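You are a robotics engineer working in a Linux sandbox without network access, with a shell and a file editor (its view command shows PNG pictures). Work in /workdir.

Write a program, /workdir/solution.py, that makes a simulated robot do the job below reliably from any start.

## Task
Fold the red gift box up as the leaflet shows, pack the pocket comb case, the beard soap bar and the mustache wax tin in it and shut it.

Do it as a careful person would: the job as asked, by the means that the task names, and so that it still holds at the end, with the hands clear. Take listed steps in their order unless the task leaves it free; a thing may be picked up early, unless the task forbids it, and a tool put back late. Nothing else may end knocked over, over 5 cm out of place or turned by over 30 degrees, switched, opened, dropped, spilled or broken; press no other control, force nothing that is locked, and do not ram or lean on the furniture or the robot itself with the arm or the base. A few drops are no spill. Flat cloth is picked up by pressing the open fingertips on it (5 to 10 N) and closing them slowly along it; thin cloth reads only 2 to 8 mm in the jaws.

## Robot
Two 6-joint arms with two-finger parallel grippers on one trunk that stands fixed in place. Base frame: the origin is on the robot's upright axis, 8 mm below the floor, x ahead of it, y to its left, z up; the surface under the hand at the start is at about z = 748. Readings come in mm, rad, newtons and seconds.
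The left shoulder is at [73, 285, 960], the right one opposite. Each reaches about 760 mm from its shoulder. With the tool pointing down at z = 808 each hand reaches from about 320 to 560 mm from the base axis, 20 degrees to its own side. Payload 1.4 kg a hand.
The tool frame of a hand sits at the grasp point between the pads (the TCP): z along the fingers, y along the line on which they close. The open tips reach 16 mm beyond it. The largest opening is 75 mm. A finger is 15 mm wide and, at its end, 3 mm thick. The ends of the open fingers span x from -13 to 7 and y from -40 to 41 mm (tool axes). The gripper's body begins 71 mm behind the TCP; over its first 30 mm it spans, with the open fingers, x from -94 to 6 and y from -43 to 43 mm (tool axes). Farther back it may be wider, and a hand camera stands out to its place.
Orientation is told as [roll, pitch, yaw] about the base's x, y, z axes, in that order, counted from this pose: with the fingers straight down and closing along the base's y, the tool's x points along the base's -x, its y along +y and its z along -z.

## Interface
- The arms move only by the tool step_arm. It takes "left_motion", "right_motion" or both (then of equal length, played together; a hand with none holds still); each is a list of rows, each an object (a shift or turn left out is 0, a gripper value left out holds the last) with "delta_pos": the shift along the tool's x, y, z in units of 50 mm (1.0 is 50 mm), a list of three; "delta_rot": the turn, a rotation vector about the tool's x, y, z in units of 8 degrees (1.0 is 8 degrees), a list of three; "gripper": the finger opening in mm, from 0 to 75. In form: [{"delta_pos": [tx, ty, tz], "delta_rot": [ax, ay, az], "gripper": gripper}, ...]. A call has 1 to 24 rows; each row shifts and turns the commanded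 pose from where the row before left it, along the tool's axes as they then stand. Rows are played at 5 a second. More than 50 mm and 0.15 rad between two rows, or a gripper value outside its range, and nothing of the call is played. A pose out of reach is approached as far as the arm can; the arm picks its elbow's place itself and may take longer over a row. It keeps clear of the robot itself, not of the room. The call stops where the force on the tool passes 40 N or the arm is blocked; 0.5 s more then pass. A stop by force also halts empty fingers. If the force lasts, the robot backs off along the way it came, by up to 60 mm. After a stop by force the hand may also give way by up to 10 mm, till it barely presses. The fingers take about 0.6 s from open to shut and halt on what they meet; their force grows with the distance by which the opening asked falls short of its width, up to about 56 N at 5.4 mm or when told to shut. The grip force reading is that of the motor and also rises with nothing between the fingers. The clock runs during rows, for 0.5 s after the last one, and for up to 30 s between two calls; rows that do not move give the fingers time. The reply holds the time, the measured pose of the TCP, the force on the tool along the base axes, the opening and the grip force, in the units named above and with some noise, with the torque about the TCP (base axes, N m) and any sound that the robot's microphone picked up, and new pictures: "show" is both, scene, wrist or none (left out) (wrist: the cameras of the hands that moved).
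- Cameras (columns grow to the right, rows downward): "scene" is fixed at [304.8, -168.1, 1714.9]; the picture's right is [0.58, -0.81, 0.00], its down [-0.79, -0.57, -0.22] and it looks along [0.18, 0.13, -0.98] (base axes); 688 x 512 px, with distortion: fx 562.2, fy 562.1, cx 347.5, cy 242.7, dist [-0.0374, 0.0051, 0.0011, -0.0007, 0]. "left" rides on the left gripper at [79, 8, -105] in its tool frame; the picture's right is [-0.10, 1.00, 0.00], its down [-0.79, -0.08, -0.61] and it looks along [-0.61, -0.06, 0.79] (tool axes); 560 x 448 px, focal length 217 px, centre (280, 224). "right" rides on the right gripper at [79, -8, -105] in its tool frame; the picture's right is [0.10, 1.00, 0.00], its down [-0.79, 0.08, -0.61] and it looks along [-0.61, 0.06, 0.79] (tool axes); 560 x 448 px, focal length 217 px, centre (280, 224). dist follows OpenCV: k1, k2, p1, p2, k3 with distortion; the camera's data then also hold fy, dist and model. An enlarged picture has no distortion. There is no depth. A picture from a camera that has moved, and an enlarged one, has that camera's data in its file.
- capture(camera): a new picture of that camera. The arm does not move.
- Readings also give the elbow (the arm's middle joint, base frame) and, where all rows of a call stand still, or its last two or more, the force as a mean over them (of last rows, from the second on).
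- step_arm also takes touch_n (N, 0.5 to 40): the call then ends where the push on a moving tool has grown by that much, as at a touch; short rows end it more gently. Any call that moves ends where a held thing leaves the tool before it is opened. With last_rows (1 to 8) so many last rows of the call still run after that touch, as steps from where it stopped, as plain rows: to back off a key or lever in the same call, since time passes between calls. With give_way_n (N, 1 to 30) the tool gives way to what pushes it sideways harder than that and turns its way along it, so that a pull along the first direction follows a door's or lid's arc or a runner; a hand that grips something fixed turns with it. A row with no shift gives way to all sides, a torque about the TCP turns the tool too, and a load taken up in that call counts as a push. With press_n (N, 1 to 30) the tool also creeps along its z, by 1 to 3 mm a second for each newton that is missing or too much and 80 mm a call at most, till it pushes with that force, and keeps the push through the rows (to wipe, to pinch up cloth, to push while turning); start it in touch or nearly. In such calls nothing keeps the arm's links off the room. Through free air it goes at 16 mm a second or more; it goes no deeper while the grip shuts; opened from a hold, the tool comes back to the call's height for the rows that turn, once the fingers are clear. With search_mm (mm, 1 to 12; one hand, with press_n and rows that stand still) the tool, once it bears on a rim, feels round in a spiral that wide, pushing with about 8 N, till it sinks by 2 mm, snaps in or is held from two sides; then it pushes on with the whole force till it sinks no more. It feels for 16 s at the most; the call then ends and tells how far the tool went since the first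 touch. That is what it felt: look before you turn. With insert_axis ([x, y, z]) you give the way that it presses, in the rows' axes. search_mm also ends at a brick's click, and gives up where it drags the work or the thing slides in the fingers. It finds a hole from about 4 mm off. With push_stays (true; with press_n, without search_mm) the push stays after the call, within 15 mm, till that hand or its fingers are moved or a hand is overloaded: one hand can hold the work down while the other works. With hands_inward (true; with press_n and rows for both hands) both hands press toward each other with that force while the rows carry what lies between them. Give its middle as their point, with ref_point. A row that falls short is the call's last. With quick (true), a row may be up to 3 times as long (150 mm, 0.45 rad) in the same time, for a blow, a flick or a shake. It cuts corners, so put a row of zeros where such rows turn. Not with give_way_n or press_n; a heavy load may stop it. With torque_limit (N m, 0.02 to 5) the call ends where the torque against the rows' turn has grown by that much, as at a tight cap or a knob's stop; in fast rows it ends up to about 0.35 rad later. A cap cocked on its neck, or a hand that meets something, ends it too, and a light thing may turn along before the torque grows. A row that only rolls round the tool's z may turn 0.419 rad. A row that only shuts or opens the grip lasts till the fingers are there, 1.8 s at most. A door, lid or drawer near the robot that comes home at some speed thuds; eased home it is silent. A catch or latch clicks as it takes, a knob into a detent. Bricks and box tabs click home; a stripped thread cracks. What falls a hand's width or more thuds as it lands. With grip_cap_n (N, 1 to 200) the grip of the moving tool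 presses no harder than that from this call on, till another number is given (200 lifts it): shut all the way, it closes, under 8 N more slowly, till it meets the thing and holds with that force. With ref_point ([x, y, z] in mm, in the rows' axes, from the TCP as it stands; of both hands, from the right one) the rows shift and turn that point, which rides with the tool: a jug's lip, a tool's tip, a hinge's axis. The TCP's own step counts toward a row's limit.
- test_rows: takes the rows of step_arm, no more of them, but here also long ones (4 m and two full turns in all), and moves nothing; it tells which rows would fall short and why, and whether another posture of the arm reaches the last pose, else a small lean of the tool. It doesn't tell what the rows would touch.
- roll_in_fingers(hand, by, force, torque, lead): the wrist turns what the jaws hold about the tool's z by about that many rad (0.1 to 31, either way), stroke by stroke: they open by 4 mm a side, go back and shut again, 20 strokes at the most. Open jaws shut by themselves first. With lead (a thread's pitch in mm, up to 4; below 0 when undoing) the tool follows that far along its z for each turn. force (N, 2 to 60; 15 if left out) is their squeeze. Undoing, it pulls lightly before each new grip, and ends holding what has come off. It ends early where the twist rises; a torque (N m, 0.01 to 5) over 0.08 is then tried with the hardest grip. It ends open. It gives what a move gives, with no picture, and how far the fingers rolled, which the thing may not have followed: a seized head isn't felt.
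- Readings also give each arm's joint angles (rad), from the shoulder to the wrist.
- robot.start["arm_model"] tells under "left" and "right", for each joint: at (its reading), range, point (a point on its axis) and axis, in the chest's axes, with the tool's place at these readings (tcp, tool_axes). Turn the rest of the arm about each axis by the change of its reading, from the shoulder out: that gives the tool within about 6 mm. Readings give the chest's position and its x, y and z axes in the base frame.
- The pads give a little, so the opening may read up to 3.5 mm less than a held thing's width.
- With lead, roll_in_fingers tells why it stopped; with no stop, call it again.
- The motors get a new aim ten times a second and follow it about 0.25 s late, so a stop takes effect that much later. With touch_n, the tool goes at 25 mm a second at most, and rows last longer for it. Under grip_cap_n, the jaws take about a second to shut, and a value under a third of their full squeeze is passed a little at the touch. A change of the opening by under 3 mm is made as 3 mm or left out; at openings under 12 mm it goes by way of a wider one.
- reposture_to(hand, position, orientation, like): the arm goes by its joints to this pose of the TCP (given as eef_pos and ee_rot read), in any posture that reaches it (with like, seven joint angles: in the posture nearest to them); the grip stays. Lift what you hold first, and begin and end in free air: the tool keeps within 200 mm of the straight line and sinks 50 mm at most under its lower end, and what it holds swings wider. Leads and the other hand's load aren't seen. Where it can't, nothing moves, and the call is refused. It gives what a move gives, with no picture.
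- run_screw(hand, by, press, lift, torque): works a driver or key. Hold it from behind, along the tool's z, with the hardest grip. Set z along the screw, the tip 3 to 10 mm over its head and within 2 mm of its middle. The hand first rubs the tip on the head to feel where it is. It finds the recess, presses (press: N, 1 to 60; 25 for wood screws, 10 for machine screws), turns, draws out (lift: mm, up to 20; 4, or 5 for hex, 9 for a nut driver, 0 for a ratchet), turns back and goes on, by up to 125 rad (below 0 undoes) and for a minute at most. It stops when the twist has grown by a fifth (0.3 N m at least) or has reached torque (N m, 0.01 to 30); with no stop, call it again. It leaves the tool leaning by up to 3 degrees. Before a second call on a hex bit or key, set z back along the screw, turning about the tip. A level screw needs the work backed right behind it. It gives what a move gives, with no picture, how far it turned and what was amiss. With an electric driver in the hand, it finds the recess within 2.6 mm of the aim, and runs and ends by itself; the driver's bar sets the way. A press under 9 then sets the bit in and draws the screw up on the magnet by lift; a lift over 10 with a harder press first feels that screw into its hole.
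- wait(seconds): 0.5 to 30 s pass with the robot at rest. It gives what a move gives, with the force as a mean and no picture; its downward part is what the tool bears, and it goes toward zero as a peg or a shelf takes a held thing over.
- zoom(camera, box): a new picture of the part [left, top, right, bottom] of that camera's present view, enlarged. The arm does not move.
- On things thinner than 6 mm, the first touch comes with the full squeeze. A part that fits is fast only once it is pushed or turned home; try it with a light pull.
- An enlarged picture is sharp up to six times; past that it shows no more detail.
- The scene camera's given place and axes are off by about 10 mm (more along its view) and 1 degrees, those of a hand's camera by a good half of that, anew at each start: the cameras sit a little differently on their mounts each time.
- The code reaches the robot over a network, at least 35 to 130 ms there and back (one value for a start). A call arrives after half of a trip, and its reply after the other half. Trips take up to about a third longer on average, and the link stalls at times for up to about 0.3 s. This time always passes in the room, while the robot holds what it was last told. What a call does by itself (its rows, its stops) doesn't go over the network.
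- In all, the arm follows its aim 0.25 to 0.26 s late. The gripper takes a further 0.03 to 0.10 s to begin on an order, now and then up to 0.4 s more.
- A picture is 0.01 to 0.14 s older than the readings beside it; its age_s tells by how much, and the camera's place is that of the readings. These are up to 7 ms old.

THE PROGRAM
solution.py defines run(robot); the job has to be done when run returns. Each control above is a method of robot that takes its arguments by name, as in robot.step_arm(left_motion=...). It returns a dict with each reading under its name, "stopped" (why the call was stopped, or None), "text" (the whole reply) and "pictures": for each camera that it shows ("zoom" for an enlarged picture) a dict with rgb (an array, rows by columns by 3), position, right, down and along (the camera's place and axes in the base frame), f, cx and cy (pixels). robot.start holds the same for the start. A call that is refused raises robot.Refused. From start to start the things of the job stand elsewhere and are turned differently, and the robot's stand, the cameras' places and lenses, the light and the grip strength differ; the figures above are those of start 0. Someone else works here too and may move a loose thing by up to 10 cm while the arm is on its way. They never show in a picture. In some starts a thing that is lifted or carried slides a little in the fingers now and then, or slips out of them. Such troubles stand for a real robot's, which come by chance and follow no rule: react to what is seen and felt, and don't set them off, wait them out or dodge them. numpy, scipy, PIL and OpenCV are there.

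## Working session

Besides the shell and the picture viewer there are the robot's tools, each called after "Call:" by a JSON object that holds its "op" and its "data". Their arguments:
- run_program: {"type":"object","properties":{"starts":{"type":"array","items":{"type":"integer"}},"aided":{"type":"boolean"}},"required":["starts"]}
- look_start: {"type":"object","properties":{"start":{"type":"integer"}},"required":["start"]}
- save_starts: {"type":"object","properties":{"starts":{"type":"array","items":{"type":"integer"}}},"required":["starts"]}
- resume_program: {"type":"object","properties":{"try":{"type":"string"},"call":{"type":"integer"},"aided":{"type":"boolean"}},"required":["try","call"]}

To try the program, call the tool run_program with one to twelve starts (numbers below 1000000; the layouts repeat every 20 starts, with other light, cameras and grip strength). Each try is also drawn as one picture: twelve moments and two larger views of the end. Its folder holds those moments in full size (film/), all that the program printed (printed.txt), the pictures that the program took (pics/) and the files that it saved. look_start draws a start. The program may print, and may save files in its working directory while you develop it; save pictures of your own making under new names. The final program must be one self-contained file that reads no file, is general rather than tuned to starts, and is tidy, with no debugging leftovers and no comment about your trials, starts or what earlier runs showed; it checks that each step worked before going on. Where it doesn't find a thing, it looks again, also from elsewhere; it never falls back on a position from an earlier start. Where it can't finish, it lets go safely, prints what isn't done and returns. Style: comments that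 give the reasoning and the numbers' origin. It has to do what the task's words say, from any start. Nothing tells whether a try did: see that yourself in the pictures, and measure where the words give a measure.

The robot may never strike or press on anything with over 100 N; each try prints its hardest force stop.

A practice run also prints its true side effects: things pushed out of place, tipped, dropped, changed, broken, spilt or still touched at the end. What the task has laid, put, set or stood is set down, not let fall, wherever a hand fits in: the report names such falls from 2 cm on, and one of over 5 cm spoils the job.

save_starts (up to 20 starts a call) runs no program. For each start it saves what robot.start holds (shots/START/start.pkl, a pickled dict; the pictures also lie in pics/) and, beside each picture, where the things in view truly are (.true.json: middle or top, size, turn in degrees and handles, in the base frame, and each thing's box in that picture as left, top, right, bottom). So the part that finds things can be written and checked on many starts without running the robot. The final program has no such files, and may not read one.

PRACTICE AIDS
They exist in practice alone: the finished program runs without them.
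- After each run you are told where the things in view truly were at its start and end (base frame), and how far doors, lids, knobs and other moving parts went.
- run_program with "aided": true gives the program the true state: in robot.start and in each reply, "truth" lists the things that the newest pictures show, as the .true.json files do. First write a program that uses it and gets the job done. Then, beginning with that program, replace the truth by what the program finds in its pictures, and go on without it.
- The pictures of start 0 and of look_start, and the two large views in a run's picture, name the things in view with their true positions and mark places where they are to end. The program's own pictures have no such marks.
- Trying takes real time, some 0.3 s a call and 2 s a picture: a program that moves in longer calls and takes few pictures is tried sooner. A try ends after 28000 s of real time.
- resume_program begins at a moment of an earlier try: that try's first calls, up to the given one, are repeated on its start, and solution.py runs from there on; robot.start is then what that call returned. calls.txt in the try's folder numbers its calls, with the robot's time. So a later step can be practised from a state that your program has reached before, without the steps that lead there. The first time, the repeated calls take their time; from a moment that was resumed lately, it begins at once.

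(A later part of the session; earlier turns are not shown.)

```bash
cd /workdir/dev && cat kin.py arm.py x.py box.py
```

```text
import numpy as np
from scipy.spatial.transform import Rotation as Rot

def rotv(v): return Rot.from_rotvec(v).as_matrix()
def logr(R): return Rot.from_matrix(R).as_rotvec()
def pose(R=None, p=(0, 0, 0)):
    T = np.eye(4)
    if R is not None: T[:3, :3] = R
    T[:3, 3] = p
    return T
def unit(v):
    v = np.asarray(v, float); return v / np.linalg.norm(v)
DOWN = np.diag([-1., 1., -1.])
def read_pose(r, h):
    return pose(Rot.from_euler('xyz', r[h + '_ee_rot']).as_matrix() @ DOWN, r[h + '_eef_pos'])
def tool(z, x=None, y=None):
    z = unit(z)
    if x is not None:
        x = unit(np.asarray(x, float) - z * np.dot(x, z)); y = np.cross(z, x)
    else:
        y = unit(np.asarray(y, float) - z * np.dot(y, z)); x = np.cross(y, z)
    return np.c_[x, y, z]
REAL = [0, 1, 3, 4, 5, 6]
class Chain:
    def __init__(s, m, chest=(0, 0, 960)):
        c = np.array(chest, float)
        s.q0 = np.array(m['at'])[REAL]; s.lim = np.array(m['range'])[REAL]
        s.pt = np.array(m['point'])[REAL] + c
        s.ax = np.array([unit(a) for a in np.array(m['axis'])[REAL]])
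        u, _, vt = np.linalg.svd(np.array(m['tool_axes']).T)
        s.T0 = pose(u @ vt, np.array(m['tcp']) + c)
    def fk(s, q, jac=False):
        T = np.eye(4); A = []; P = []
        for a, p, d in zip(s.ax, s.pt, np.asarray(q) - s.q0):
            A.append(T[:3, :3] @ a); P.append(T[:3, :3] @ p + T[:3, 3])
            R = rotv(a * d); T = T @ pose(R, p - R @ p)
        T = T @ s.T0
        if not jac: return T
        A = np.array(A); P = np.array(P)
        return T, np.vstack([np.cross(A, T[:3, 3] - P).T, A.T]), P
    def ik(s, T, q):
        q = np.array(q, float); W = np.array([1, 1, 1, 200, 200, 200.])
        for _ in range(60):
            C, J, _ = s.fk(q, True)
            e = np.r_[T[:3, 3] - C[:3, 3], logr(T[:3, :3] @ C[:3, :3].T)] * W
            if np.linalg.norm(e) < 0.02: break
            J = J * W[:, None]
            d = np.linalg.solve(J.T @ J + 25 * np.eye(6), J.T @ e)
            q = np.clip(q + d * min(1, 0.4 / np.abs(d).max()), s.lim[:, 0], s.lim[:, 1])
        return q, np.linalg.norm(e)
def between(A, B, t):
    return pose(A[:3, :3] @ rotv(t * logr(A[:3, :3].T @ B[:3, :3])), A[:3, 3] + t * (B[:3, 3] - A[:3, 3]))
def row(A, B, g=None):
    D = np.linalg.inv(A) @ B
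    r = {'delta_pos': (D[:3, 3] / 50).tolist(), 'delta_rot': (logr(D[:3, :3]) / np.radians(8)).tolist()}
    if g is not None: r['gripper'] = float(g)
    return r
import re
HANDS=('left','right')
TIP=pose(None,(-1,0,15.5))
SAG=np.radians([0,.05,.14,.4,.45,0]); PLAY=np.radians([.18,.06,.04,.04,.04,.02]); HANG=np.radians([0,0,0,.1,.12,.15])
LAG=np.radians([.2,.8,.6,.42,.4,.38])
def app(T,X): return np.asarray(X,float)@T[:3,:3].T+T[:3,3]
KP=np.array([80,80,80,10,10,10.])
class Unreachable(Exception): pass
class Arm:
    def __init__(s,h,r):
        s.h=h; s.ch=Chain(r['arm_model'][h],(0,0,960)); s.aim=read_pose(r,h)
        s.off=np.zeros(6); s.base=np.eye(4); s.way=np.zeros(6); s.fr=np.c_[np.zeros(6),np.zeros(6),LAG]; s.cov=np.tile(np.diag(np.radians([.5,.05,.12])**2),(6,1,1)); s.read(r); s.g0=s.grav(s.q); s.goal=s.q.copy(); s.g=75; s.force=np.zeros(3); s.sent=75
    def read(s,r):
        s.q=s.ch.ik(read_pose(r,s.h),np.array(r[s.h+'_joint angles'])[REAL])[0]; s.F=np.array(r[s.h+'_wrist_force']); s.width=r[s.h+'_gripper_width']
    def grav(s,q):
        T,J,P=s.ch.fk(q,True); A=J[3:].T; tau=np.zeros(6)
        for k,c,m in [(1,(P[1]+P[2])/2,1.47),(2,(P[2]+P[3])/2,0.98),(3,(P[3]+P[4])/2,0.47),(4,(P[4]+P[5])/2,0.4),(5,app(T,[-40,0,-90.]),0.6)]:
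            tau[:k+1]+=(A[:k+1]*np.cross(c-P[:k+1],[0,0,-9.81e-3*m])).sum(1)
        return tau
    def dq(s,q,way):
        g=s.grav(q); return s.off+SAG*g+HANG*np.tanh(g/.05)-PLAY*way
    def feat(s,q): return np.c_[np.ones(6),(s.grav(q)-s.g0)*[1,1,1,8,8,0],s.way]
    def learn(s,q0):
        f=s.feat(s.q); e=s.ch.ik(s.aim,s.q)[0]-s.q-(f*s.fr).sum(1)
        for j in range(6):
            if abs(s.q[j]-q0[j])>.012 and .9<abs(s.way[j])<1.1:
                P=s.cov[j]; P[0,0]+=np.radians(.05)**2; k=P@f[j]/(f[j]@P@f[j]+np.radians(.2)**2); s.fr[j]+=k*e[j]; P-=np.outer(k,f[j]@P)
    def tip(s,q=None):
        q=s.q if q is None else q
        return s.base@s.ch.fk(q+s.dq(q,s.way))@TIP
    def solve(s,T,q=None):
        q=s.goal if q is None else q
        lim=s.ch.lim; s.ch.lim=lim+s.off[:,None]+[.03,-.03]
        qt,e=s.ch.ik(np.linalg.inv(s.base)@T@np.linalg.inv(TIP),q+s.off); s.ch.lim=lim
        if e>1: raise Unreachable(f'{s.h} {e:.1f} {np.round(qt,2)} {np.round(T[:3,3])}')
        return qt-s.dq(qt-s.off,s.way)
    def line(s,pts,step=25,turn=.12):
        out=[];A,FA,gA=s.tip(s.goal),s.force,s.g;q=s.goal
        for p in pts:
            B,FB,gB=p if isinstance(p,tuple) else (p,np.zeros(3),None)
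            if gB is None: gB=gA
            n=max(1,int(np.ceil(max(np.linalg.norm(B[:3,3]-A[:3,3])/step,np.linalg.norm(logr(A[:3,:3].T@B[:3,:3]))/turn,np.linalg.norm(FB-FA)/3.01))))
            for i in range(n):
                t=(i+1)/n; q=s.solve(between(A,B,t),q); out.append((q,FA+t*(FB-FA),gA+t*(gB-gA)))
            A,FA,gA=B,FB,gB
        return out
    def give(s,q,F):
        T,J,_=s.ch.fk(q+s.off,True); F=s.base[:3,:3].T@F
        return J.T@np.r_[F,np.cross(15.5*T[:3,2],F)]/1000/KP
    def swing(s,T):
        q=s.solve(T,s.ch.q0*[1,1,1,1,1,0]); n=1
        while True:
            Q=[s.goal+(q-s.goal)*i/n for i in range(n+1)]; F=[s.ch.fk(a) for a in Q]
            if all(np.linalg.norm(a[:3,3]-b[:3,3])<38 and np.linalg.norm(logr(a[:3,:3].T@b[:3,:3]))<.115 for a,b in zip(F,F[1:])): return [(a,np.zeros(3),s.g) for a in Q[1:]]
            n+=1+n//3
class Rig:
    def __init__(s,robot):
        s.robot=robot; s.r=robot.start; s.arm={h:Arm(h,s.r) for h in HANDS}; s.calls=0
    def play(s,paths,grip={},free=(),**kw):
        n=max([len(p) for p in paths.values()]+[1])
        paths={h:list(paths.get(h,[])) or [(s.arm[h].goal,s.arm[h].force,s.arm[h].g)] for h in set(paths)|set(grip)}
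        q0={h:s.arm[h].q for h in HANDS}
        i=0
        while i<n:
            rows={}
            for h,p in paths.items():
                a=s.arm[h]; rows[h+'_motion']=R=[]
                for k in range(i,min(n,i+24)):
                    q,a.force,a.g=p[min(k,len(p)-1)]; a.g=grip.get(h,a.g); g=a.g if abs(a.g-a.sent)>=3 or (a.g!=a.sent and k>=len(p)-1) else None; a.sent=a.sent if g is None else g; d=q-a.goal; a.way=a.way+(np.sign(d)-a.way)*np.minimum(1,np.abs(d)/.004); a.goal=q
                    T=a.ch.fk(q+(a.feat(q)*a.fr).sum(1)+a.give(q,a.force))
                    T=between(a.aim,T,min(1,49/(np.linalg.norm(T[:3,3]-a.aim[:3,3])+1e-9),.147/(np.linalg.norm(logr(a.aim[:3,:3].T@T[:3,:3]))+1e-9)))
                    R.append(row(a.aim,T,g)); a.aim=T
            s.r=r=s.robot.step_arm(**rows,**kw); s.calls+=1
            for a in s.arm.values(): a.read(r)
            pickle.dump((s.calls,{h:(a.ch.ik(a.aim,a.q)[0]-a.q,a.ch.fk(a.q,True)[1].T@np.r_[a.F/1000,r[h+'_wrist_torque']],a.q,a.goal) for h,a in s.arm.items()},r.get('truth')),open('jl.pkl','ab'))
            ex=[l for l in r['text'].split('\n') if not l.startswith(('left_','right_','time','chest','left joints','right joints','truth','stops so')) and 'mean' not in l]
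            if ex: print('  !!',s.calls,ex)
            if r['stopped'] and 'held thing' in r['stopped']:
                for h,a in s.arm.items(): a.aim=read_pose(r,h); a.sent=a.width; paths.setdefault(h,[(a.goal,a.force,a.g)])
                i+=int(re.search(r'in row (\d+)',r['text'])[1]); n=max(n,i+1); continue
            if r['stopped'] or 'out of reach' in r['text']:
                for h in HANDS if r['stopped'] else paths:
                    a=s.arm[h]; a.aim=read_pose(r,h); a.goal=a.q.copy(); a.force=np.zeros(3); a.sent=-9
                return False
            i+=24
        for h in free:
            s.arm[h].learn(q0[h])
        return True
    def settle(s,hs,tol=1.,n=4):
        for _ in range(n):
            hs=[h for h in hs if np.linalg.norm(s.err(h))>tol]
            if not hs: break
            for h in hs:
                a=s.arm[h]; e=a.goal-a.q; sg=np.sign(e)
                a.way=np.where(np.abs(e)<np.radians([.1,.15,.15,.2,.2,.4]),a.way,np.where(a.way*sg>.5,a.way+.7*e/a.fr[:,2],.8*sg))
            s.play({h:[] for h in hs})
    def err(s,h):
        a=s.arm[h]; return a.tip()[:3,3]-a.tip(a.goal)[:3,3]
# experiment helpers
import pickle,cv2,builtins
def print(*a): builtins.print(*a,file=open('o.txt','a'))
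np.set_printoptions(suppress=True,precision=1,linewidth=200)
def ori(az,lean=0,to=0):
    """camera side toward az (deg, box frame); hand leans by lean toward azimuth to"""
    a,l,t=np.radians([az,lean,to])
    return rotv(l*np.array([-np.sin(t),np.cos(t),0]))@tool([0,0,-1],x=[np.cos(a),np.sin(a),0])
SH={'left':'L','right':'R','front':'f','back':'b','wall':'w','outer':'o','inner':'i','top':'t','ear':'e','lid':'l','wing':'g','tuck':'tk','flap':''}
class Halt(Exception): pass
class X(Rig):
    G=np.eye(4)
    def __init__(s,robot):
        Rig.__init__(s,robot); s.sc=s.r['pictures']['scene']; s.fix=np.eye(4); s.B=flat(385,0,740,-90); s.ang={}
    def log(s,cam,pic):
        a=s.arm.get(cam); T=s.fix@given(pic) if a is None else a.tip()@getattr(a,'mount',np.eye(4))
        pickle.dump(dict(call=s.calls,cam=cam,pic={**pic,'rgb':cv2.imencode('.png',pic['rgb'])[1]},T=T,B=s.B,G=s.G,ang=dict(s.ang),truth=s.r.get('truth'),q={h:(b.q,b.way) for h,b in s.arm.items()}),open('views.pkl','ab'))
    def P(s,p,R): return s.B@pose(R,p)
    def W(s,p,R,F=(0,0,0),g=None,off=(0,0,0)): return (s.B@at(p,R,off),s.B[:3,:3]@F,g)
    def wait(s,t,tag=None):
        s.r=s.robot.wait(seconds=t); s.calls+=1
        for a in s.arm.values(): a.read(s.r)
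        if tag: s.state(tag)
    def state(s,tag=''):
        o=[]
        for t in s.r.get('truth',[]):
            if t['name']=='red gift box': o.insert(0,'box%s y%d t%d'%(np.round(app(inv(s.B)@s.G,t['centre'])).astype(int),t['yaw'],t['tilt']))
        o+=[''.join(SH[w] for w in n.split())+'=%.0f'%v for n,v in angs(s).items() if abs(v)>1.9]
        Bi=np.linalg.inv(s.B)
        print(s.calls,tag,*['%s%s F%s'%(h[0].upper(),(Bi@s.arm[h].tip())[:3,3],np.round(Bi[:3,:3]@s.arm[h].F).astype(int)) for h in getattr(s,'hs',HANDS)],*o[:1],*sorted(o[1:]))
    def go(s,tag=None,step=25,turn=.12,free=False,grip={},swing=False,kw={},learn=False,**tg):
        s.hs=list(tg)
        paths={h:(s.arm[h].swing(T) if swing else s.arm[h].line(T if isinstance(T,list) else [T],step,turn)) for h,T in tg.items()}
        if not s.play(paths,grip,free=list(tg) if free or learn else (),**kw) and 'touch_n' not in kw: s.state('STOP'); s.snap('stop'); raise Halt
        if free: s.settle(list(tg))
        if tag is not None: s.state(tag)
    def snap(s,name,p=(0,30,30),w=130,hands=()):
        sc=s.sc;d=app(s.B,p)-sc['position']; z=d@sc['along']; u=sc['cx']+sc['f']*(d@sc['right'])/z; v=sc['cy']+sc['f']*(d@sc['down'])/z
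        if w:
            s.r=r={**s.r,**s.robot.zoom(camera='scene',box=[int(u-w),int(v-w*.75),int(u+w),int(v+w*.75)])}; s.calls+=1
            cv2.imwrite(f's{s.calls:03d}_{name}.png',r['pictures']['zoom']['rgb'][...,::-1])
        for h in hands:
            r=s.robot.capture(camera=h); s.calls+=1; cv2.imwrite(f's{s.calls:03d}_{name}_{h}.png',r['pictures'][h]['rgb'][::-1,::-1,::-1])
    def save(s,name):
        d=dict(s.__dict__); d.pop('robot'); d['arm']={h:{**a.__dict__,'ch':a.ch.__dict__} for h,a in s.arm.items()}; pickle.dump(d,open(name+'.pkl','wb')); print('saved',name,s.calls)
    @staticmethod
    def load(robot,f):
        s=X.__new__(X); s.__dict__=pickle.load(open(f,'rb')); s.robot=robot
        for h,d in list(s.arm.items()):
            a=Arm.__new__(Arm); a.__dict__=d; c=Chain.__new__(Chain); c.__dict__=d['ch']; a.ch=c; s.arm[h]=a
        return s
GEO=pickle.load(open('/workdir/dev/truthgeo.pkl','rb'))[0]
def trueB(x,gauge=False):
    X_=[];Y=[]
    for t in x.r['truth']:
        n=t['name'][13:]
        if t['name']=='red gift box': X_.append([0,0]);Y.append(t['centre'][:2]); yaw=t['yaw']; z=t['foot_top_z'][0]
        if n in ('front wall','back wall','left outer wall','right outer wall'): X_.append(GEO[n+':pivot']);Y.append(t['pivot'][:2])
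    X_=np.array(X_);Y=np.array(Y);a=X_-X_.mean(0);b=Y-Y.mean(0)
    an=np.arctan2((a[:,0]*b[:,1]-a[:,1]*b[:,0]).sum()+3000*np.sin(np.radians(yaw)),(a*b).sum()+3000*np.cos(np.radians(yaw)));R=rotv([0,0,an])
    T=pose(R,np.r_[Y.mean(0)-R[:2,:2]@X_.mean(0),z if gauge else x.B[2,3]-x.G[2,3]])
    if gauge: x.G=x.B@inv(T); print('gauge',x.B[:3,3]-T[:3,3],np.degrees(logr(x.G[:3,:3])))
    x.B=x.G@T

def at(p,R,off=(0,0,0)):
    return pose(R,np.asarray(p,float)-R@np.asarray(off,float))
def hz(x,h,name,y=0,w=50):
    k=1 if h=='left' else -1
    d=np.array([0,y,16.])-[79,8*k,-105]; z=d@[-.61,-.06*k,.79]; u=280+217*(d@[-.1*k,1,0])/z; v=224+217*(d@[-.79,-.08*k,-.61])/z
    r=x.robot.zoom(camera=h,box=[int(u-w),int(v-w*.75),int(u+w),int(v+w*.75)]); x.calls+=1
    cv2.imwrite(f's{x.calls:03d}_{name}.png',r['pictures']['zoom']['rgb'][::-1,::-1,::-1])
def rd(ax,deg): return rotv(unit(ax)*np.radians(deg))
def up(x):
    for a in x.arm.values(): a.force=np.zeros(3); a.g=a.sent=a.width
def angs(x):
    T={t['name'][13:]:t for t in x.r.get('truth',[]) if 'now' in t}; A={n:t['now'] for n,t in T.items()}
    def tilt(n):
        a=x.B[:3,:3].T@T[n]['axis']*(1 if 'left' in n else -1); return np.degrees(np.arctan2(a[2],a[1]))
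    for n in T:
        if 'back ear' in n: A.setdefault('back wall',tilt(n))
        if 'front ear' in n: A.setdefault('front wall',-tilt(n))
    for n in T:
        if 'wing' in n and 'back wall' in A: A.setdefault('lid',(tilt(n)+90)%360-90-A['back wall'])
    return A
def mirror(P): return [(-u,v) for u,v in P[::-1]]
def both(P): return P+mirror(P)
EAR=[(86,58),(133.5,58),(137.4,62),(137.4,96.3),(112.5,110.3),(86,112)]
PANELS={'base':(None,None,None,both([(88.3,-56),(88.3,56)])),
 'front':('base',(0,-56),(-1,0),[(0,-102.6),(7.6,-105.8),(10.8,-113.4),(86,-113.4),(86,-56),(-86,-56),(-86,-113.4),(-10.8,-113.4),(-7.6,-105.8)]),
 'back':('base',(0,56),(1,0),both([(86,56),(86,114.3)])),
 'lid':('back',(0,114.3),(1,0),both([(80,114.3),(80,223.7)])),
 'tuck':('lid',(0,223.7),(1,0),both([(75.7,223.7),(75.7,253.5),(74.1,261.9),(69.2,269.2),(62.2,273.9),(53.8,275.6)]))}
for h,k in (('left',-1),('right',1)):
    for n,par,u,P in [('front ear','front',86,[(a,-b) for a,b in EAR[::-1]]),('back ear','back',86,EAR),
        ('outer','base',88.3,[(88.3,-56.7),(146.4,-56.7),(146.4,56.7),(88.3,56.7)]),
        ('top',h+' outer',146.4,[(146.4,-53.7),(151,-53.5),(151,53.5),(146.4,53.7)]),
        ('inner',h+' top',151,[(151,-53.5),(206.8,-50.7),(206.8,50.7),(151,53.5)]),
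        ('wing','lid',80,[(80,116),(86.6,116.8),(95.9,120.9),(104.2,127.1),(113,136.6),(121.5,148.5),(129.5,162.1),(129.5,201),(80,218.6)])]:
        PANELS[h+' '+n]=(par,(k*u,0),(0,-k),P if k>0 else mirror(P))
def fold(ang):
    T={}
    for n,(par,p,a,_) in PANELS.items():
        if par is None: T[n]=np.eye(4); continue
        R=rotv(np.r_[a,0]*np.radians(ang.get(n,0))); p=np.r_[p,1.]
        T[n]=T[par]@pose(R,p-R@p)
    return T
```

```bash
cd /workdir/dev && cat see.py prim.py e5.py mk.sh last.sh
```

```text
from scipy.optimize import least_squares
inv=np.linalg.inv
HALF=[(10.8,-113.4),(86,-113.4),(86,-112),(112.4,-110.2),(137.4,-96.2),(137.4,-62),(133.5,-58),(133.5,-56.7),(146.4,-56.7),(146.4,-53.7),(206.8,-50.7),(206.8,-40),(208,-39),(208,-20),(206.8,-19),(206.8,19),(208,20),(208,39),(206.8,40),(206.8,50.7),(146.4,53.7),(146.4,56.7),(133.5,56.7),(133.5,58),(137.4,62),(137.4,96.3),(112.5,110.3),(86,112.1),(86.6,116.8),(95.9,120.9),(104.2,127.1),(113,136.6),(121.5,148.5),(129.5,162.1),(129.5,201),(80,218.6),(80,223.7),(75.7,223.7),(75.8,253.5),(74.1,261.9),(69.2,269.2),(62.2,273.9),(53.8,275.6)]
OUTLINE=np.array(both(HALF))
def edge_points(poly,step=4):
    P=[];N=[]
    for a,b in zip(poly[:-1],poly[1:]):
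        L=np.linalg.norm(b-a)
        if L<8 or abs(a[0])==208: continue
        d=(b-a)/L
        for t in np.linspace(2,L-2,max(2,int(L/step))): P.append(np.r_[a+d*t,0]);N.append([d[1],-d[0],0])
    return np.array(P),np.array(N)
EDGE,NORMAL=edge_points(OUTLINE)
def given(pic):
    u,_,vt=np.linalg.svd(np.c_[pic['right'],pic['down'],pic['along']]); return pose(u@vt,pic['position'])
def flat(x,y,z,yaw): return pose(rd([0,0,1],yaw),(x,y,z))
class View:
    def __init__(s,pic,T):
        s.T=T; s.f=pic['f']; s.c=np.array([pic['cx'],pic['cy']])-.5; s.rgb=cv2.GaussianBlur(pic['rgb'].astype('f'),(0,0),.7)
    def project(s,X,T=None):
        T=s.T if T is None else T; d=(X-T[:3,3])@T[:3,:3]
        return s.c+s.f*d[...,:2]/np.maximum(d[...,2:],1)
    def colour(s,uv):
        uv=np.clip(uv,-9,9999).astype('f'); return cv2.remap(s.rgb,uv[...,0],uv[...,1],cv2.INTER_LINEAR)
    def plan(s,xs,ys,z):
        return s.colour(s.project(np.stack(np.meshgrid(xs,ys,[z]),-1)[:,:,0]))
def is_red(c): return (c[...,0]>1.7*c[...,1])&(c[...,0]>35)
def spot_blank(view,zs,yaws,near,reach):
    xs,ys=[c+np.arange(-reach-300,reach+301,5.) for c in near[:2]]; best=(-1e9,None)
    for z in zs:
        c=view.plan(xs,ys,z); red=is_red(c)
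        if not red.any(): continue
        vote=red-1.*(~red&(c[...,1]>.8*np.median(c[red,0])))
        for yaw in yaws:
            m=np.zeros((121,121),'f'); cv2.fillPoly(m,[np.int32(np.round(OUTLINE@rd([0,0,1],yaw)[:2,:2].T/5+60))],1)
            _,sc,_,(i,j)=cv2.minMaxLoc(cv2.matchTemplate(vote.astype('f'),2*m-cv2.dilate(m,np.ones((7,7))),cv2.TM_CCORR))
            if sc>best[0]: best=(sc,flat(xs[i+60],ys[j+60],z,yaw))
    return best
def find_edges(view,uv,n,reach):
    s=np.arange(-reach-3,reach+3.01,.5); V=view.colour(uv[:,None]+n[:,None]*s[None,:,None]); a=V[:,:-10];b=V[:,10:]; G=V[...,1]
    ok=is_red(a)&(b[...,0]<1.45*b[...,1])&(b[...,1]>.7*a[...,0])
    sc=(G[:,6:-4]-G[:,4:-6])*ok/(1+(s[5:-5]/reach)**2); k=sc.argmax(1)
    d=np.maximum(np.diff(G[np.arange(len(k))[:,None],k[:,None]+np.arange(11)],axis=1),0)**2
    return uv+n*(s[k]+.38+(d*(np.arange(10)*.5+.25)).sum(1)/(d.sum(1)+1e-6))[:,None],sc.max(1)>4
def image_normals(view,X,out,along):
    uv=view.project(X); n=view.project(X+out)-uv; t=view.project(X+along)-uv
    t/=np.linalg.norm(t,axis=1)[:,None]+1e-9; n-=t*(n*t).sum(1)[:,None]
    return uv,n/(np.linalg.norm(n,axis=1)[:,None]+1e-9)
def nudge(T,x): return T@pose(rotv(np.radians(x[3:])),x[:3])
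def locate_camera(view,B,reaches=(25,20,14,8,4,3)):
    for reach in reaches:
        S=EDGE.copy(); S[:,2]=np.where(((app(inv(B),view.T[:3,3])-EDGE)*NORMAL).sum(1)>0,0,1.6); X=app(B,S)
        uv,n=image_normals(view,X,NORMAL@B[:3,:3].T,np.cross([0,0,1],NORMAL)@B[:3,:3].T)
        m,g=find_edges(view,uv,n,reach)
        if g.sum()<50: return None
        r=least_squares(lambda x:np.r_[((view.project(X[g],nudge(view.T,x))-m[g])*n[g]).sum(1),x*.01*reach],np.zeros(6),loss='cauchy',f_scale=reach/6); view.T=nudge(view.T,r.x)
    e=np.abs(r.fun[:-6]); view.q=(int(g.sum()),round(np.median(e),2),round((e<.7).mean(),2))
    return inv(r.jac.T@r.jac)*.5**2 if (e<.7).mean()>.8 else None
def scene_view(x,c=None,r=None):
    sc=x.sc; H,W=sc['rgb'].shape[:2]; box=[0,0,W,H]
    if c is not None:
        d=app(inv(x.fix@given(sc)),c); u,v=sc['f']*d[:2]/d[2]+[sc['cx'],sc['cy']]; h=min(H/2,sc['f']*r/d[2]); w=h*W/H
        u=np.clip(u,w,W-w); v=np.clip(v,h,H-h); box=[int(u-w),int(v-h),int(u+w),int(v+h)]
    r=x.robot.zoom(camera='scene',box=box); x.r={**x.r,**r}; x.calls+=1; pic=r['pictures']['zoom']; x.log('scene',pic)
    return View(pic,x.fix@given(pic))
def park(x,hands=HANDS,at=(250,450)):
    x.go(swing=True,**{h:pose(DOWN,(at[0],at[1]*(1 if h=='left' else -1),965)) for h in hands})
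def survey(x):
    v=scene_view(x); sc,B=spot_blank(v,[740],range(-180,180,5),(380,-40),200)
    v=scene_view(x,app(B,(0,60,0)),265); T0=v.T; ok=locate_camera(v,B) is not None
    A=T0@inv(v.T)@B; x.B=flat(*A[:3,3],np.degrees(np.arctan2(A[1,0],A[0,0]))); x.fix=x.B@inv(A)@x.fix
    print('survey',sc,v.q,x.B[:3,3],np.degrees(logr(x.fix[:3,:3]))); return ok
POSES=[((150,0,150),(270,8,0)),((140,20,140),(330,15,330)),((150,-30,140),(225,15,320)),((140,30,130),(20,20,0)),
 ((150,80,75),(270,22,290)),((110,60,75),(270,60,352)),((120,30,70),(245,60,335)),((90,20,65),(300,45,330)),((90,-60,60),(360,25,350)),((90,30,60),(360,45,330)),((170,0,60),(360,42,360)),((120,30,60),(360,32,300)),((120,20,60),(270,36,290)),((190,10,60),(270,8,320))]
def calibrate(x):
    c=app(x.B,(0,50,0)); F=flat(360,.6*c[1],c[2],-90); shots={h:[] for h in HANDS}; M={}
    def fit(h):
        a=x.arm[h]; p0=a.ch.pt[0]; good=[s for s in shots[h] if s[2] is not None]
        un=lambda p:(np.radians(p[:6]),pose(rotv(np.radians(np.r_[p[15:17],0])),p[12:15]+p0)@pose(None,-p0),nudge(M[h],p[6:12]))
        def res(p):
            o,b,m=un(p); out=[]
            for q,v,w in good:
                D=inv(v.T)@b@a.ch.fk(q+o)@TIP@m; out.append(w@np.r_[D[:3,3],np.degrees(logr(D[:3,:3]))])
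            return np.ravel(out)
        prior=np.array([1,1,1,4,4,4,6,6,6,1,1,1,20,20,20,1.5,1.5])
        r=least_squares(lambda p:np.r_[res(p),p/prior],np.zeros(17),loss='soft_l1',f_scale=2); a.off,a.base,a.mount=un(r.x); return r
    def weigh(s,cov): s[2]=None if cov is None else inv(np.linalg.cholesky(cov+np.diag([.4,.4,.4,.1,.1,.1])**2))
    for i,(p,o) in enumerate(POSES):
        x.go(swing=True,**{h:F@pose(mir(k,ori(*o)),np.multiply(p,(k,1,1))) for h,k in zip(HANDS,(-1,1))},learn=True)
        x.play({h:[] for h in HANDS},show='wrist')
        for h,a in x.arm.items():
            pic=x.r['pictures'][h]; x.log(h,pic)
            if i==0: M[h]=a.mount=inv(read_pose(x.r,h)@TIP)@given(pic)
            v=View(pic,a.tip()@a.mount); s=[a.q+a.dq(a.q,a.way),v,None]; shots[h].append(s)
            if sum(t[2] is not None for t in shots[h])<4:
                yaw=np.degrees(np.arctan2(x.B[1,0],x.B[0,0])); A=spot_blank(v,x.B[2,3]+np.arange(-45,46,15),yaw+np.arange(-12,13,4),x.B[:3,3],90)[1]
                if A is not None: v.T=x.B@inv(A)@v.T
            weigh(s,locate_camera(v,x.B))
            if s[2] is not None and i<6: fit(h)
    for h,a in x.arm.items():
        fit(h)
        for s in shots[h]:
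            s[1].T=a.base@a.ch.fk(s[0]+a.off)@TIP@a.mount; weigh(s,locate_camera(s[1],x.B,(8,4,3)))
        r=fit(h); print(h,r.x,sum(s[2] is not None for s in shots[h]),'rms %.2f'%np.sqrt(np.mean(r.fun[:-17]**2)))
    S=pose(None,np.mean([a.ch.pt[0]-app(a.base,a.ch.pt[0]) for a in x.arm.values()],0))
    x.B=S@x.B; x.fix=S@x.fix
    for a in x.arm.values(): a.base=S@a.base
def O(lean,rock=0,yaw=0): return rd([0,0,1],yaw+1e-9)@rd([0,1,0],lean+1e-9)@rd([1,0,0],-rock+1e-9)@ori(270)
def look(x):
    x.r={**x.r,**x.robot.capture(camera='scene')}; x.calls+=1; trueB(x)
def drag(x,goal,p0=(125,10),n=6):
    P=x.P; W=x.W; G=pose(rd([0,0,1],goal[2]),[goal[0],goal[1],x.B[2,3]])
    for k in range(n):
        D=np.linalg.inv(x.B)@G; d=D[:3,3]; an=np.degrees(logr(D[:3,:3])[2])
        if np.linalg.norm(d)<12 and abs(an)<4: break
        Rw={h:x.B[:3,:3].T@rd([0,0,1],-90)@R for h,R in zip(HANDS,(ori(200,20,190),ori(340,20,350)))}; p={'left':np.array([-p0[0],p0[1],4.]),'right':np.array([p0[0],p0[1],4.])}
        if k==0: x.go(swing=True,grip=dict(left=0,right=0),**{h:P(p[h]+[0,0,30],Rw[h]) for h in HANDS})
        x.go(free=True,**{h:P(p[h]+[0,0,6],Rw[h]) for h in HANDS})
        N=8
        pt=lambda h,t:rd([0,0,1],an*t+1e-9)@p[h]+t*d
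        x.go('drag',step=10,**{h:[W(p[h],Rw[h],(0,0,-N))]*2+[W(pt(h,t),Rw[h],.5*N*unit(pt(h,t+.01)-pt(h,t))+[0,0,-N]) for t in (.05,.25,.5,.75,1,1,1)]+[W(pt(h,1),Rw[h],[0,0,-N]),W(pt(h,1)+[0,0,20],Rw[h])] for h in HANDS})
        look(x)
MY=np.diag([1,-1,1.])
def OE(nu,k,lean,rock=0,yaw=0):
    R=O(lean,rock,yaw); return rd([0,0,1],nu+1e-9)@(R if k>0 else MY@R@MY)
def hold(x,h,p,R,N=12,swing=False,g=0):
    a=x.arm[h]; T=np.linalg.inv(x.B)@a.tip(a.goal); p=np.r_[p,3.]
    if a.force[2]<-1: x.go(**{h:[x.W(T[:3,3],T[:3,:3]),x.W(T[:3,3]+[0,0,25],T[:3,:3])]})
    x.go(swing=swing,grip={h:g},**{h:x.P(p+[0,0,25],R)}); x.go(free=True,**{h:x.P(p+[0,0,7],R)})
    x.go(step=4,**{h:[x.W(p,R,(0,0,-3))]*3+[x.W(p,R,(0,0,-N))]})
def pop(x,h,name,E,nu,k,L,N=6,ws=(8,18,28,38),g=50,lean=6,rock=-20,step=11,t=6,again=False):
    a=x.arm[h]; Z=rd([0,0,1],nu+1e-9); E=np.r_[E,0.]; off=(6*-np.sign(rock),-k*g/2,0); R=OE(nu,k,lean,rock,4*np.sign(rock)); D=4; o=[]; Bi=np.linalg.inv(x.B@pose(Z,E))
    h2=HANDS[h=='left']; b=x.arm[h2]; HT=b.tip(b.goal); F0=b.force.copy(); HF=lambda n:(HT,F0+x.B[:3,:3]@Z@[n*.7,0,0],None)
    Q=lambda u,z,F=(0,0,0),R=R:x.W(E+Z@[u,0,z],R,Z@F,g,off)
    def note(): o.extend([app(Bi@a.tip(),off)[::2],'%.0f'%angs(x).get(name,-9)])
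    if not again: x.go(swing=True,grip={h:g},**{h:Q(8,40)[0]})
    x.go(free=True,kw=dict(show='wrist'),**{h:[Q(4,6)]})
    x.go(step=4,**{h:[Q(3,0,(0,0,-D))]*2+[Q(0,0,(-min(N,4)-.6*D,0,-D))]*2+[Q(0,0,(-N,0,-D))],h2:[HF(0)]*3+[HF(4)]*3+[HF(N)]}); note()
    pts=[]
    for w in ws:
        c,s=np.cos(np.radians(w)),np.sin(np.radians(w)); pts.append(Q(L*c-L,L*s,(-N*c,0,-N*s*.8)))
    x.go(step=step,**{h:pts}); note()
    x.wait(t); x.go(**{h:[Q(L*c-L,L*s*.8),Q(10,L*s*.7),Q(10,25)],h2:HF(0)}); note()
    print(name,N,'|',*o)
_d=np.arange(0,74,3.); _S=np.array([(0,-6,6,0,3),(30,-33,7,1.2,10),(57,-57,7,2.5,21),(73,-90,7,3,29)])
FING=np.array([[np.interp(d,_S[:,0],_S[:,1])*(1-t)+7*t,np.interp(d,_S[:,0],_S[:,j]),-d] for d in _d for j in (3,4) for t in np.linspace(0,1,12)])
def hull(g=0,which=(1,-1)): return np.vstack([(FING+[0,g/2,0])*[1,s,1] for s in which])
def touch(x,name,p,R,gap=0,g=0,which=(1,-1),off=(0,0,0),side=-1):
    """tip pose (box frame) at blank point p of a panel, backed off along its normal till the fingers just touch its outer (side=-1) face"""
    T=fold(x.ang)[name]; Rp=T[:3,:3].T@R; H=(hull(g,which)-off)@Rp.T+np.r_[p,1.]; poly=np.array(PANELS[name][3],'f')
    ins=np.array([cv2.pointPolygonTest(poly,(float(a),float(b)),False)>=0 for a,b in H[:,:2]])
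    d=(side*(H[ins,2]-1)).min()
    return at(app(T,np.r_[p,1+side*(1+gap-d)]),R,off)
MX=np.diag([-1,1,1.])
def mir(k,R): return R if k>0 else MX@R@MY
def lift(x,h,dz=30,d=(0,0)):
    a=x.arm[h]; T=np.linalg.inv(x.B)@a.tip(a.goal)
    x.go(**{h:[x.W(T[:3,3],T[:3,:3]),x.W(T[:3,3]+[*d,dz],T[:3,:3])]})
def raise_back(x):
    P=x.P; W=x.W; S=dict(show='both')
    def G(t,w=None,d=26,g=None):
        w=np.interp(t,[0,60],[38,15]) if w is None else w
        x.ang={'back':t,'right wing':w}
        return (x.B@fold(x.ang)['right wing']@pose(rd([0,0,1],8)@O(90),[80+d,180,1]),np.zeros(3),g)
    x.go('out',right=[P([150,180,55],O(30,-5)),G(0,d=62,g=30)],free=True)
    x.go(step=8,right=[G(0,d=26)],free=True)
    x.go('grip',right=[G(0,d=26,g=0)]*6,kw=dict(grip_cap_n=12))
    x.go('t76',step=15,right=[G(t) for t in (10,20,30,40,50,60,68,76)],kw=S)
    x.wait(8)
    x.go('rel',step=15,right=[G(64,17),G(52,17),G(42,17),G(42,17,g=30),G(42,17),G(42,17,80)],kw=S); x.ang={'back':30,'right wing':28}
def over_back(x,top=153,r=92):
    W=x.W; S=dict(show='both')
    def A(t,u=None,T=0):
        x.ang.update({'back':max(30,t-4),'lid':5}); c,s=np.cos(np.radians(t)),np.sin(np.radians(t))
        R=O(np.interp(t,[3,25,60,100,170],[58,72,70,55,50]),np.interp(t,[50,100],[-20,-5]))
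        return W([u or np.interp(t,[28,90],[80,72]),56+r*c+4*s,r*s-4*c],R,T*np.array([0,c*.7-s*1.3,s*.7+c*1.3]),0,(3,0,0))
    x.go(swing=True,right=A(30,180)[0],grip=dict(right=0)); x.go('in',right=A(30))
    x.go('t',step=15,right=[A(t,T=np.interp(t,[60,140],[0,1.])) for t in np.linspace(35,top,13)],kw=S)
    x.wait(10)
    x.go('rel',step=15,right=[A(t) for t in (145,130,115,100,85,75)]+[A(75,180)],kw=S); x.ang.update(back=88,lid=2)
def iron(x,w0=28):
    S=dict(show='both')
    def G(w,d=14,g=None):
        x.ang['right wing']=w
        return (x.B@fold(x.ang)['right wing']@pose(rd([0,0,1],40)@O(90),[80+d,160+.5*d,1]),np.zeros(3),g)
    x.go(swing=True,right=G(w0,90)[0],grip=dict(right=35)); x.go('on',right=[G(w0)],free=True)
    x.go('grip',right=[G(w0,g=0)]*6+[G(w) for w in np.linspace(w0,-12,5)],kw=dict(grip_cap_n=25,**S)); x.wait(5)
    x.go('off',right=[G(0),G(0,g=30),G(0),G(0,80)],kw=S)
def over_front(x,w0,top=151):
    P=x.P; W=x.W; S=dict(show='both'); R=OE(270,-1,15,-32)
    def Fw(t,f=0,d=0):
        x.ang['front']=t; c,s=np.cos(np.radians(t)),np.sin(np.radians(t)); l=np.radians(max(t,70))
        return W([62,-56-57.4*c+12*np.cos(l)-4*np.sin(l)-d,57.4*s-12*np.sin(l)-4*np.cos(l)],R,(0,f*s,f*c),0)
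    x.go(right=[P([60,-130,50],R),Fw(w0,0,22),Fw(w0,0,10)],free=True,grip=dict(right=0))
    x.go('f',step=8,right=[Fw(t,2.5) for t in np.linspace(w0+2,top,13)],kw=S)
    x.wait(10)
    x.go('rel',step=10,right=[Fw(t) for t in (140,125,110,95,80)]+[W([80,-90,100],R)],kw=S); x.ang['front']=88
def ears(x,h,top=150):
    k=1 if h=='right' else -1; P=x.P; S=dict(show='both'); sh=lambda T,d:pose(None,x.B[:3,:3]@d)@T
    for n,ts,K,rest in (('back',(0,100),((245,64,340),(245,64,330)),3),
            ('back',(45,70,100,130,top),((360,54,335),(360,54,330),(360,44,325),(360,32,295),(360,31,280)),10),
            ('front',(0,40,85,top),((340,42,330),(334,48,322),(339,49,319),(366,46,368)),10)):
        s=1 if n=='back' else -1; name=f'{h} {n} ear'
        def ear(t,gap=0,f=1):
            x.ang[name]=t; T=touch(x,name,(k*(86+40),s*(56+32-t/18)),mir(k,ori(*[np.interp(t,ts,c) for c in zip(*K)])),gap)
            E=fold(x.ang)[name]; w=np.clip((t-ts[0]-10)/50,0,1)*(gap==0)
            return (x.B@T,x.B[:3,:3]@(E[:3,2]*f*(gap==0)+w*(E[:3,0]*k*.8+[0,0,-3.5])),0)
        T=ear(ts[0],9)[0]
        x.go(swing=True,grip={h:0},**{h:sh(T,[40*k,0,25])})
        x.go('at',free=True,**{h:[sh(T,[30*k,0,0]),T]})
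        x.go(n+'top',step=10,kw=S,**{h:[ear(u) for u in np.linspace(ts[0],ts[-1],9)[1:]]})
        x.wait(rest); e=.6*(ts[-1]-13)
        pts=[ear(u,f=0) for u in np.linspace(ts[-1],e,5)[1:]]+[ear(e,10)]
        x.go('rel',step=10,kw=S,**{h:pts+[sh(pts[-1][0],[55*k,0,25])]}); x.ang[name]=90
def side(x,h,rock=-28,v0=-5,d=44,pops=True):
    k=1 if h=='right' else -1; P=x.P; S=dict(show='both'); nu=0 if k>0 else 180; M=np.array([k,1,1.])
    if pops:
        pop(x,h,h+' inner wall',(k*206.8,0),nu,k,58,ws=(10,20,40))
        pop(x,h,h+' inner wall',(k*206.8,0),nu,k,58,N=4,ws=(20,40,60,80),again=True)
    def pts(ph,ps):
        x.ang.update({h+' outer':ph,h+' top':ps/2,h+' inner':ps/2}); T=fold(x.ang)
        return T[h+' inner'],T[h+' outer']
    def push(ph,ps,f=1.5,back=0,g=70):
        I,_=pts(ph,ps); lam=np.interp(ph+ps,[32,100,190],[8,25,36]); R=mir(k,O(lam,rock))
        if ph+ps<80: p=app(I,[k*206.8,v0,0]); off=(0,g/2+5,-(56-d))
        else: p=app(I,[k*(151+d),v0,-3]); off=(0,g/2+1.5,-1)
        off=np.array(off)*[1,k,1]
        return x.W(p+[k*back,0,0],R,I[:3,2]*f*(back==0),g,off)
    def pinch(ps,sq=0):
        I,Ow=pts(88,ps); a=app(I,[k*(151+d),v0,-3]); b=app(Ow,[k*(88.3+16),v0,-3]); e=(b-a)*M
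        return x.W((a+b)/2,mir(k,O(np.degrees(np.arctan2(-e[2],e[0])) if ps<160 else (180-ps)/2,rock)),(-k*1.,0,0),max(0,np.linalg.norm(e)-4-sq),(0,0,-1))
    x.go('near',free=True,grip={h:70},**{h:[pose(None,(0,0,25))@push(0,32,back=20)[0],push(0,32,back=10)]})
    for seg in ([(0,32),(0,45),(0,60),(8,70),(20,70),(35,70),(50,70)],[(65,70),(78,70),(87,70)],[(88,85),(88,100)]):
        x.go('p%d'%seg[-1][0],step=8,kw=S,**{h:[push(*a) for a in seg]})
    x.snap('up',(86*k,0,30),80)
    for seg in ((100,110,120,130),(140,150,160),(170,180)):
        x.go('q%d'%seg[-1],step=4,turn=.05,kw={**S,'grip_cap_n':200},**{h:[pinch(a) for a in seg]})
    x.go('sq',kw=S,**{h:[pinch(180,20)]*6}); x.snap('sq',(86*k,0,30),80,hands=HANDS)
    x.go('open',kw=S,**{h:[pinch(180,-25)]*4+[(pose(None,(0,0,70))@pinch(180)[0],np.zeros(3),None)]}); x.snap('end',(86*k,0,30),80,hands=HANDS)
def run(robot):
    x=X(robot); park(x); survey(x); calibrate(x); park(x); scene_view(x); trueB(x,True); x.save('a')
cd /workdir/dev; cat kin.py arm.py x.py box.py see.py prim.py e5.py > ../solution.py; python3 dry.py "$@" 2>&1 | grep -v '^  File\|^    \|^Trace'
d=$(ls -d /workdir/runs/* | tail -1); echo $d; cat $d/o.txt; ls $d/s*.png >/dev/null 2>&1 && G=0.7 python3 /workdir/dev/mont.py ${1:-4} ${2:-400} $d/s*.png
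```

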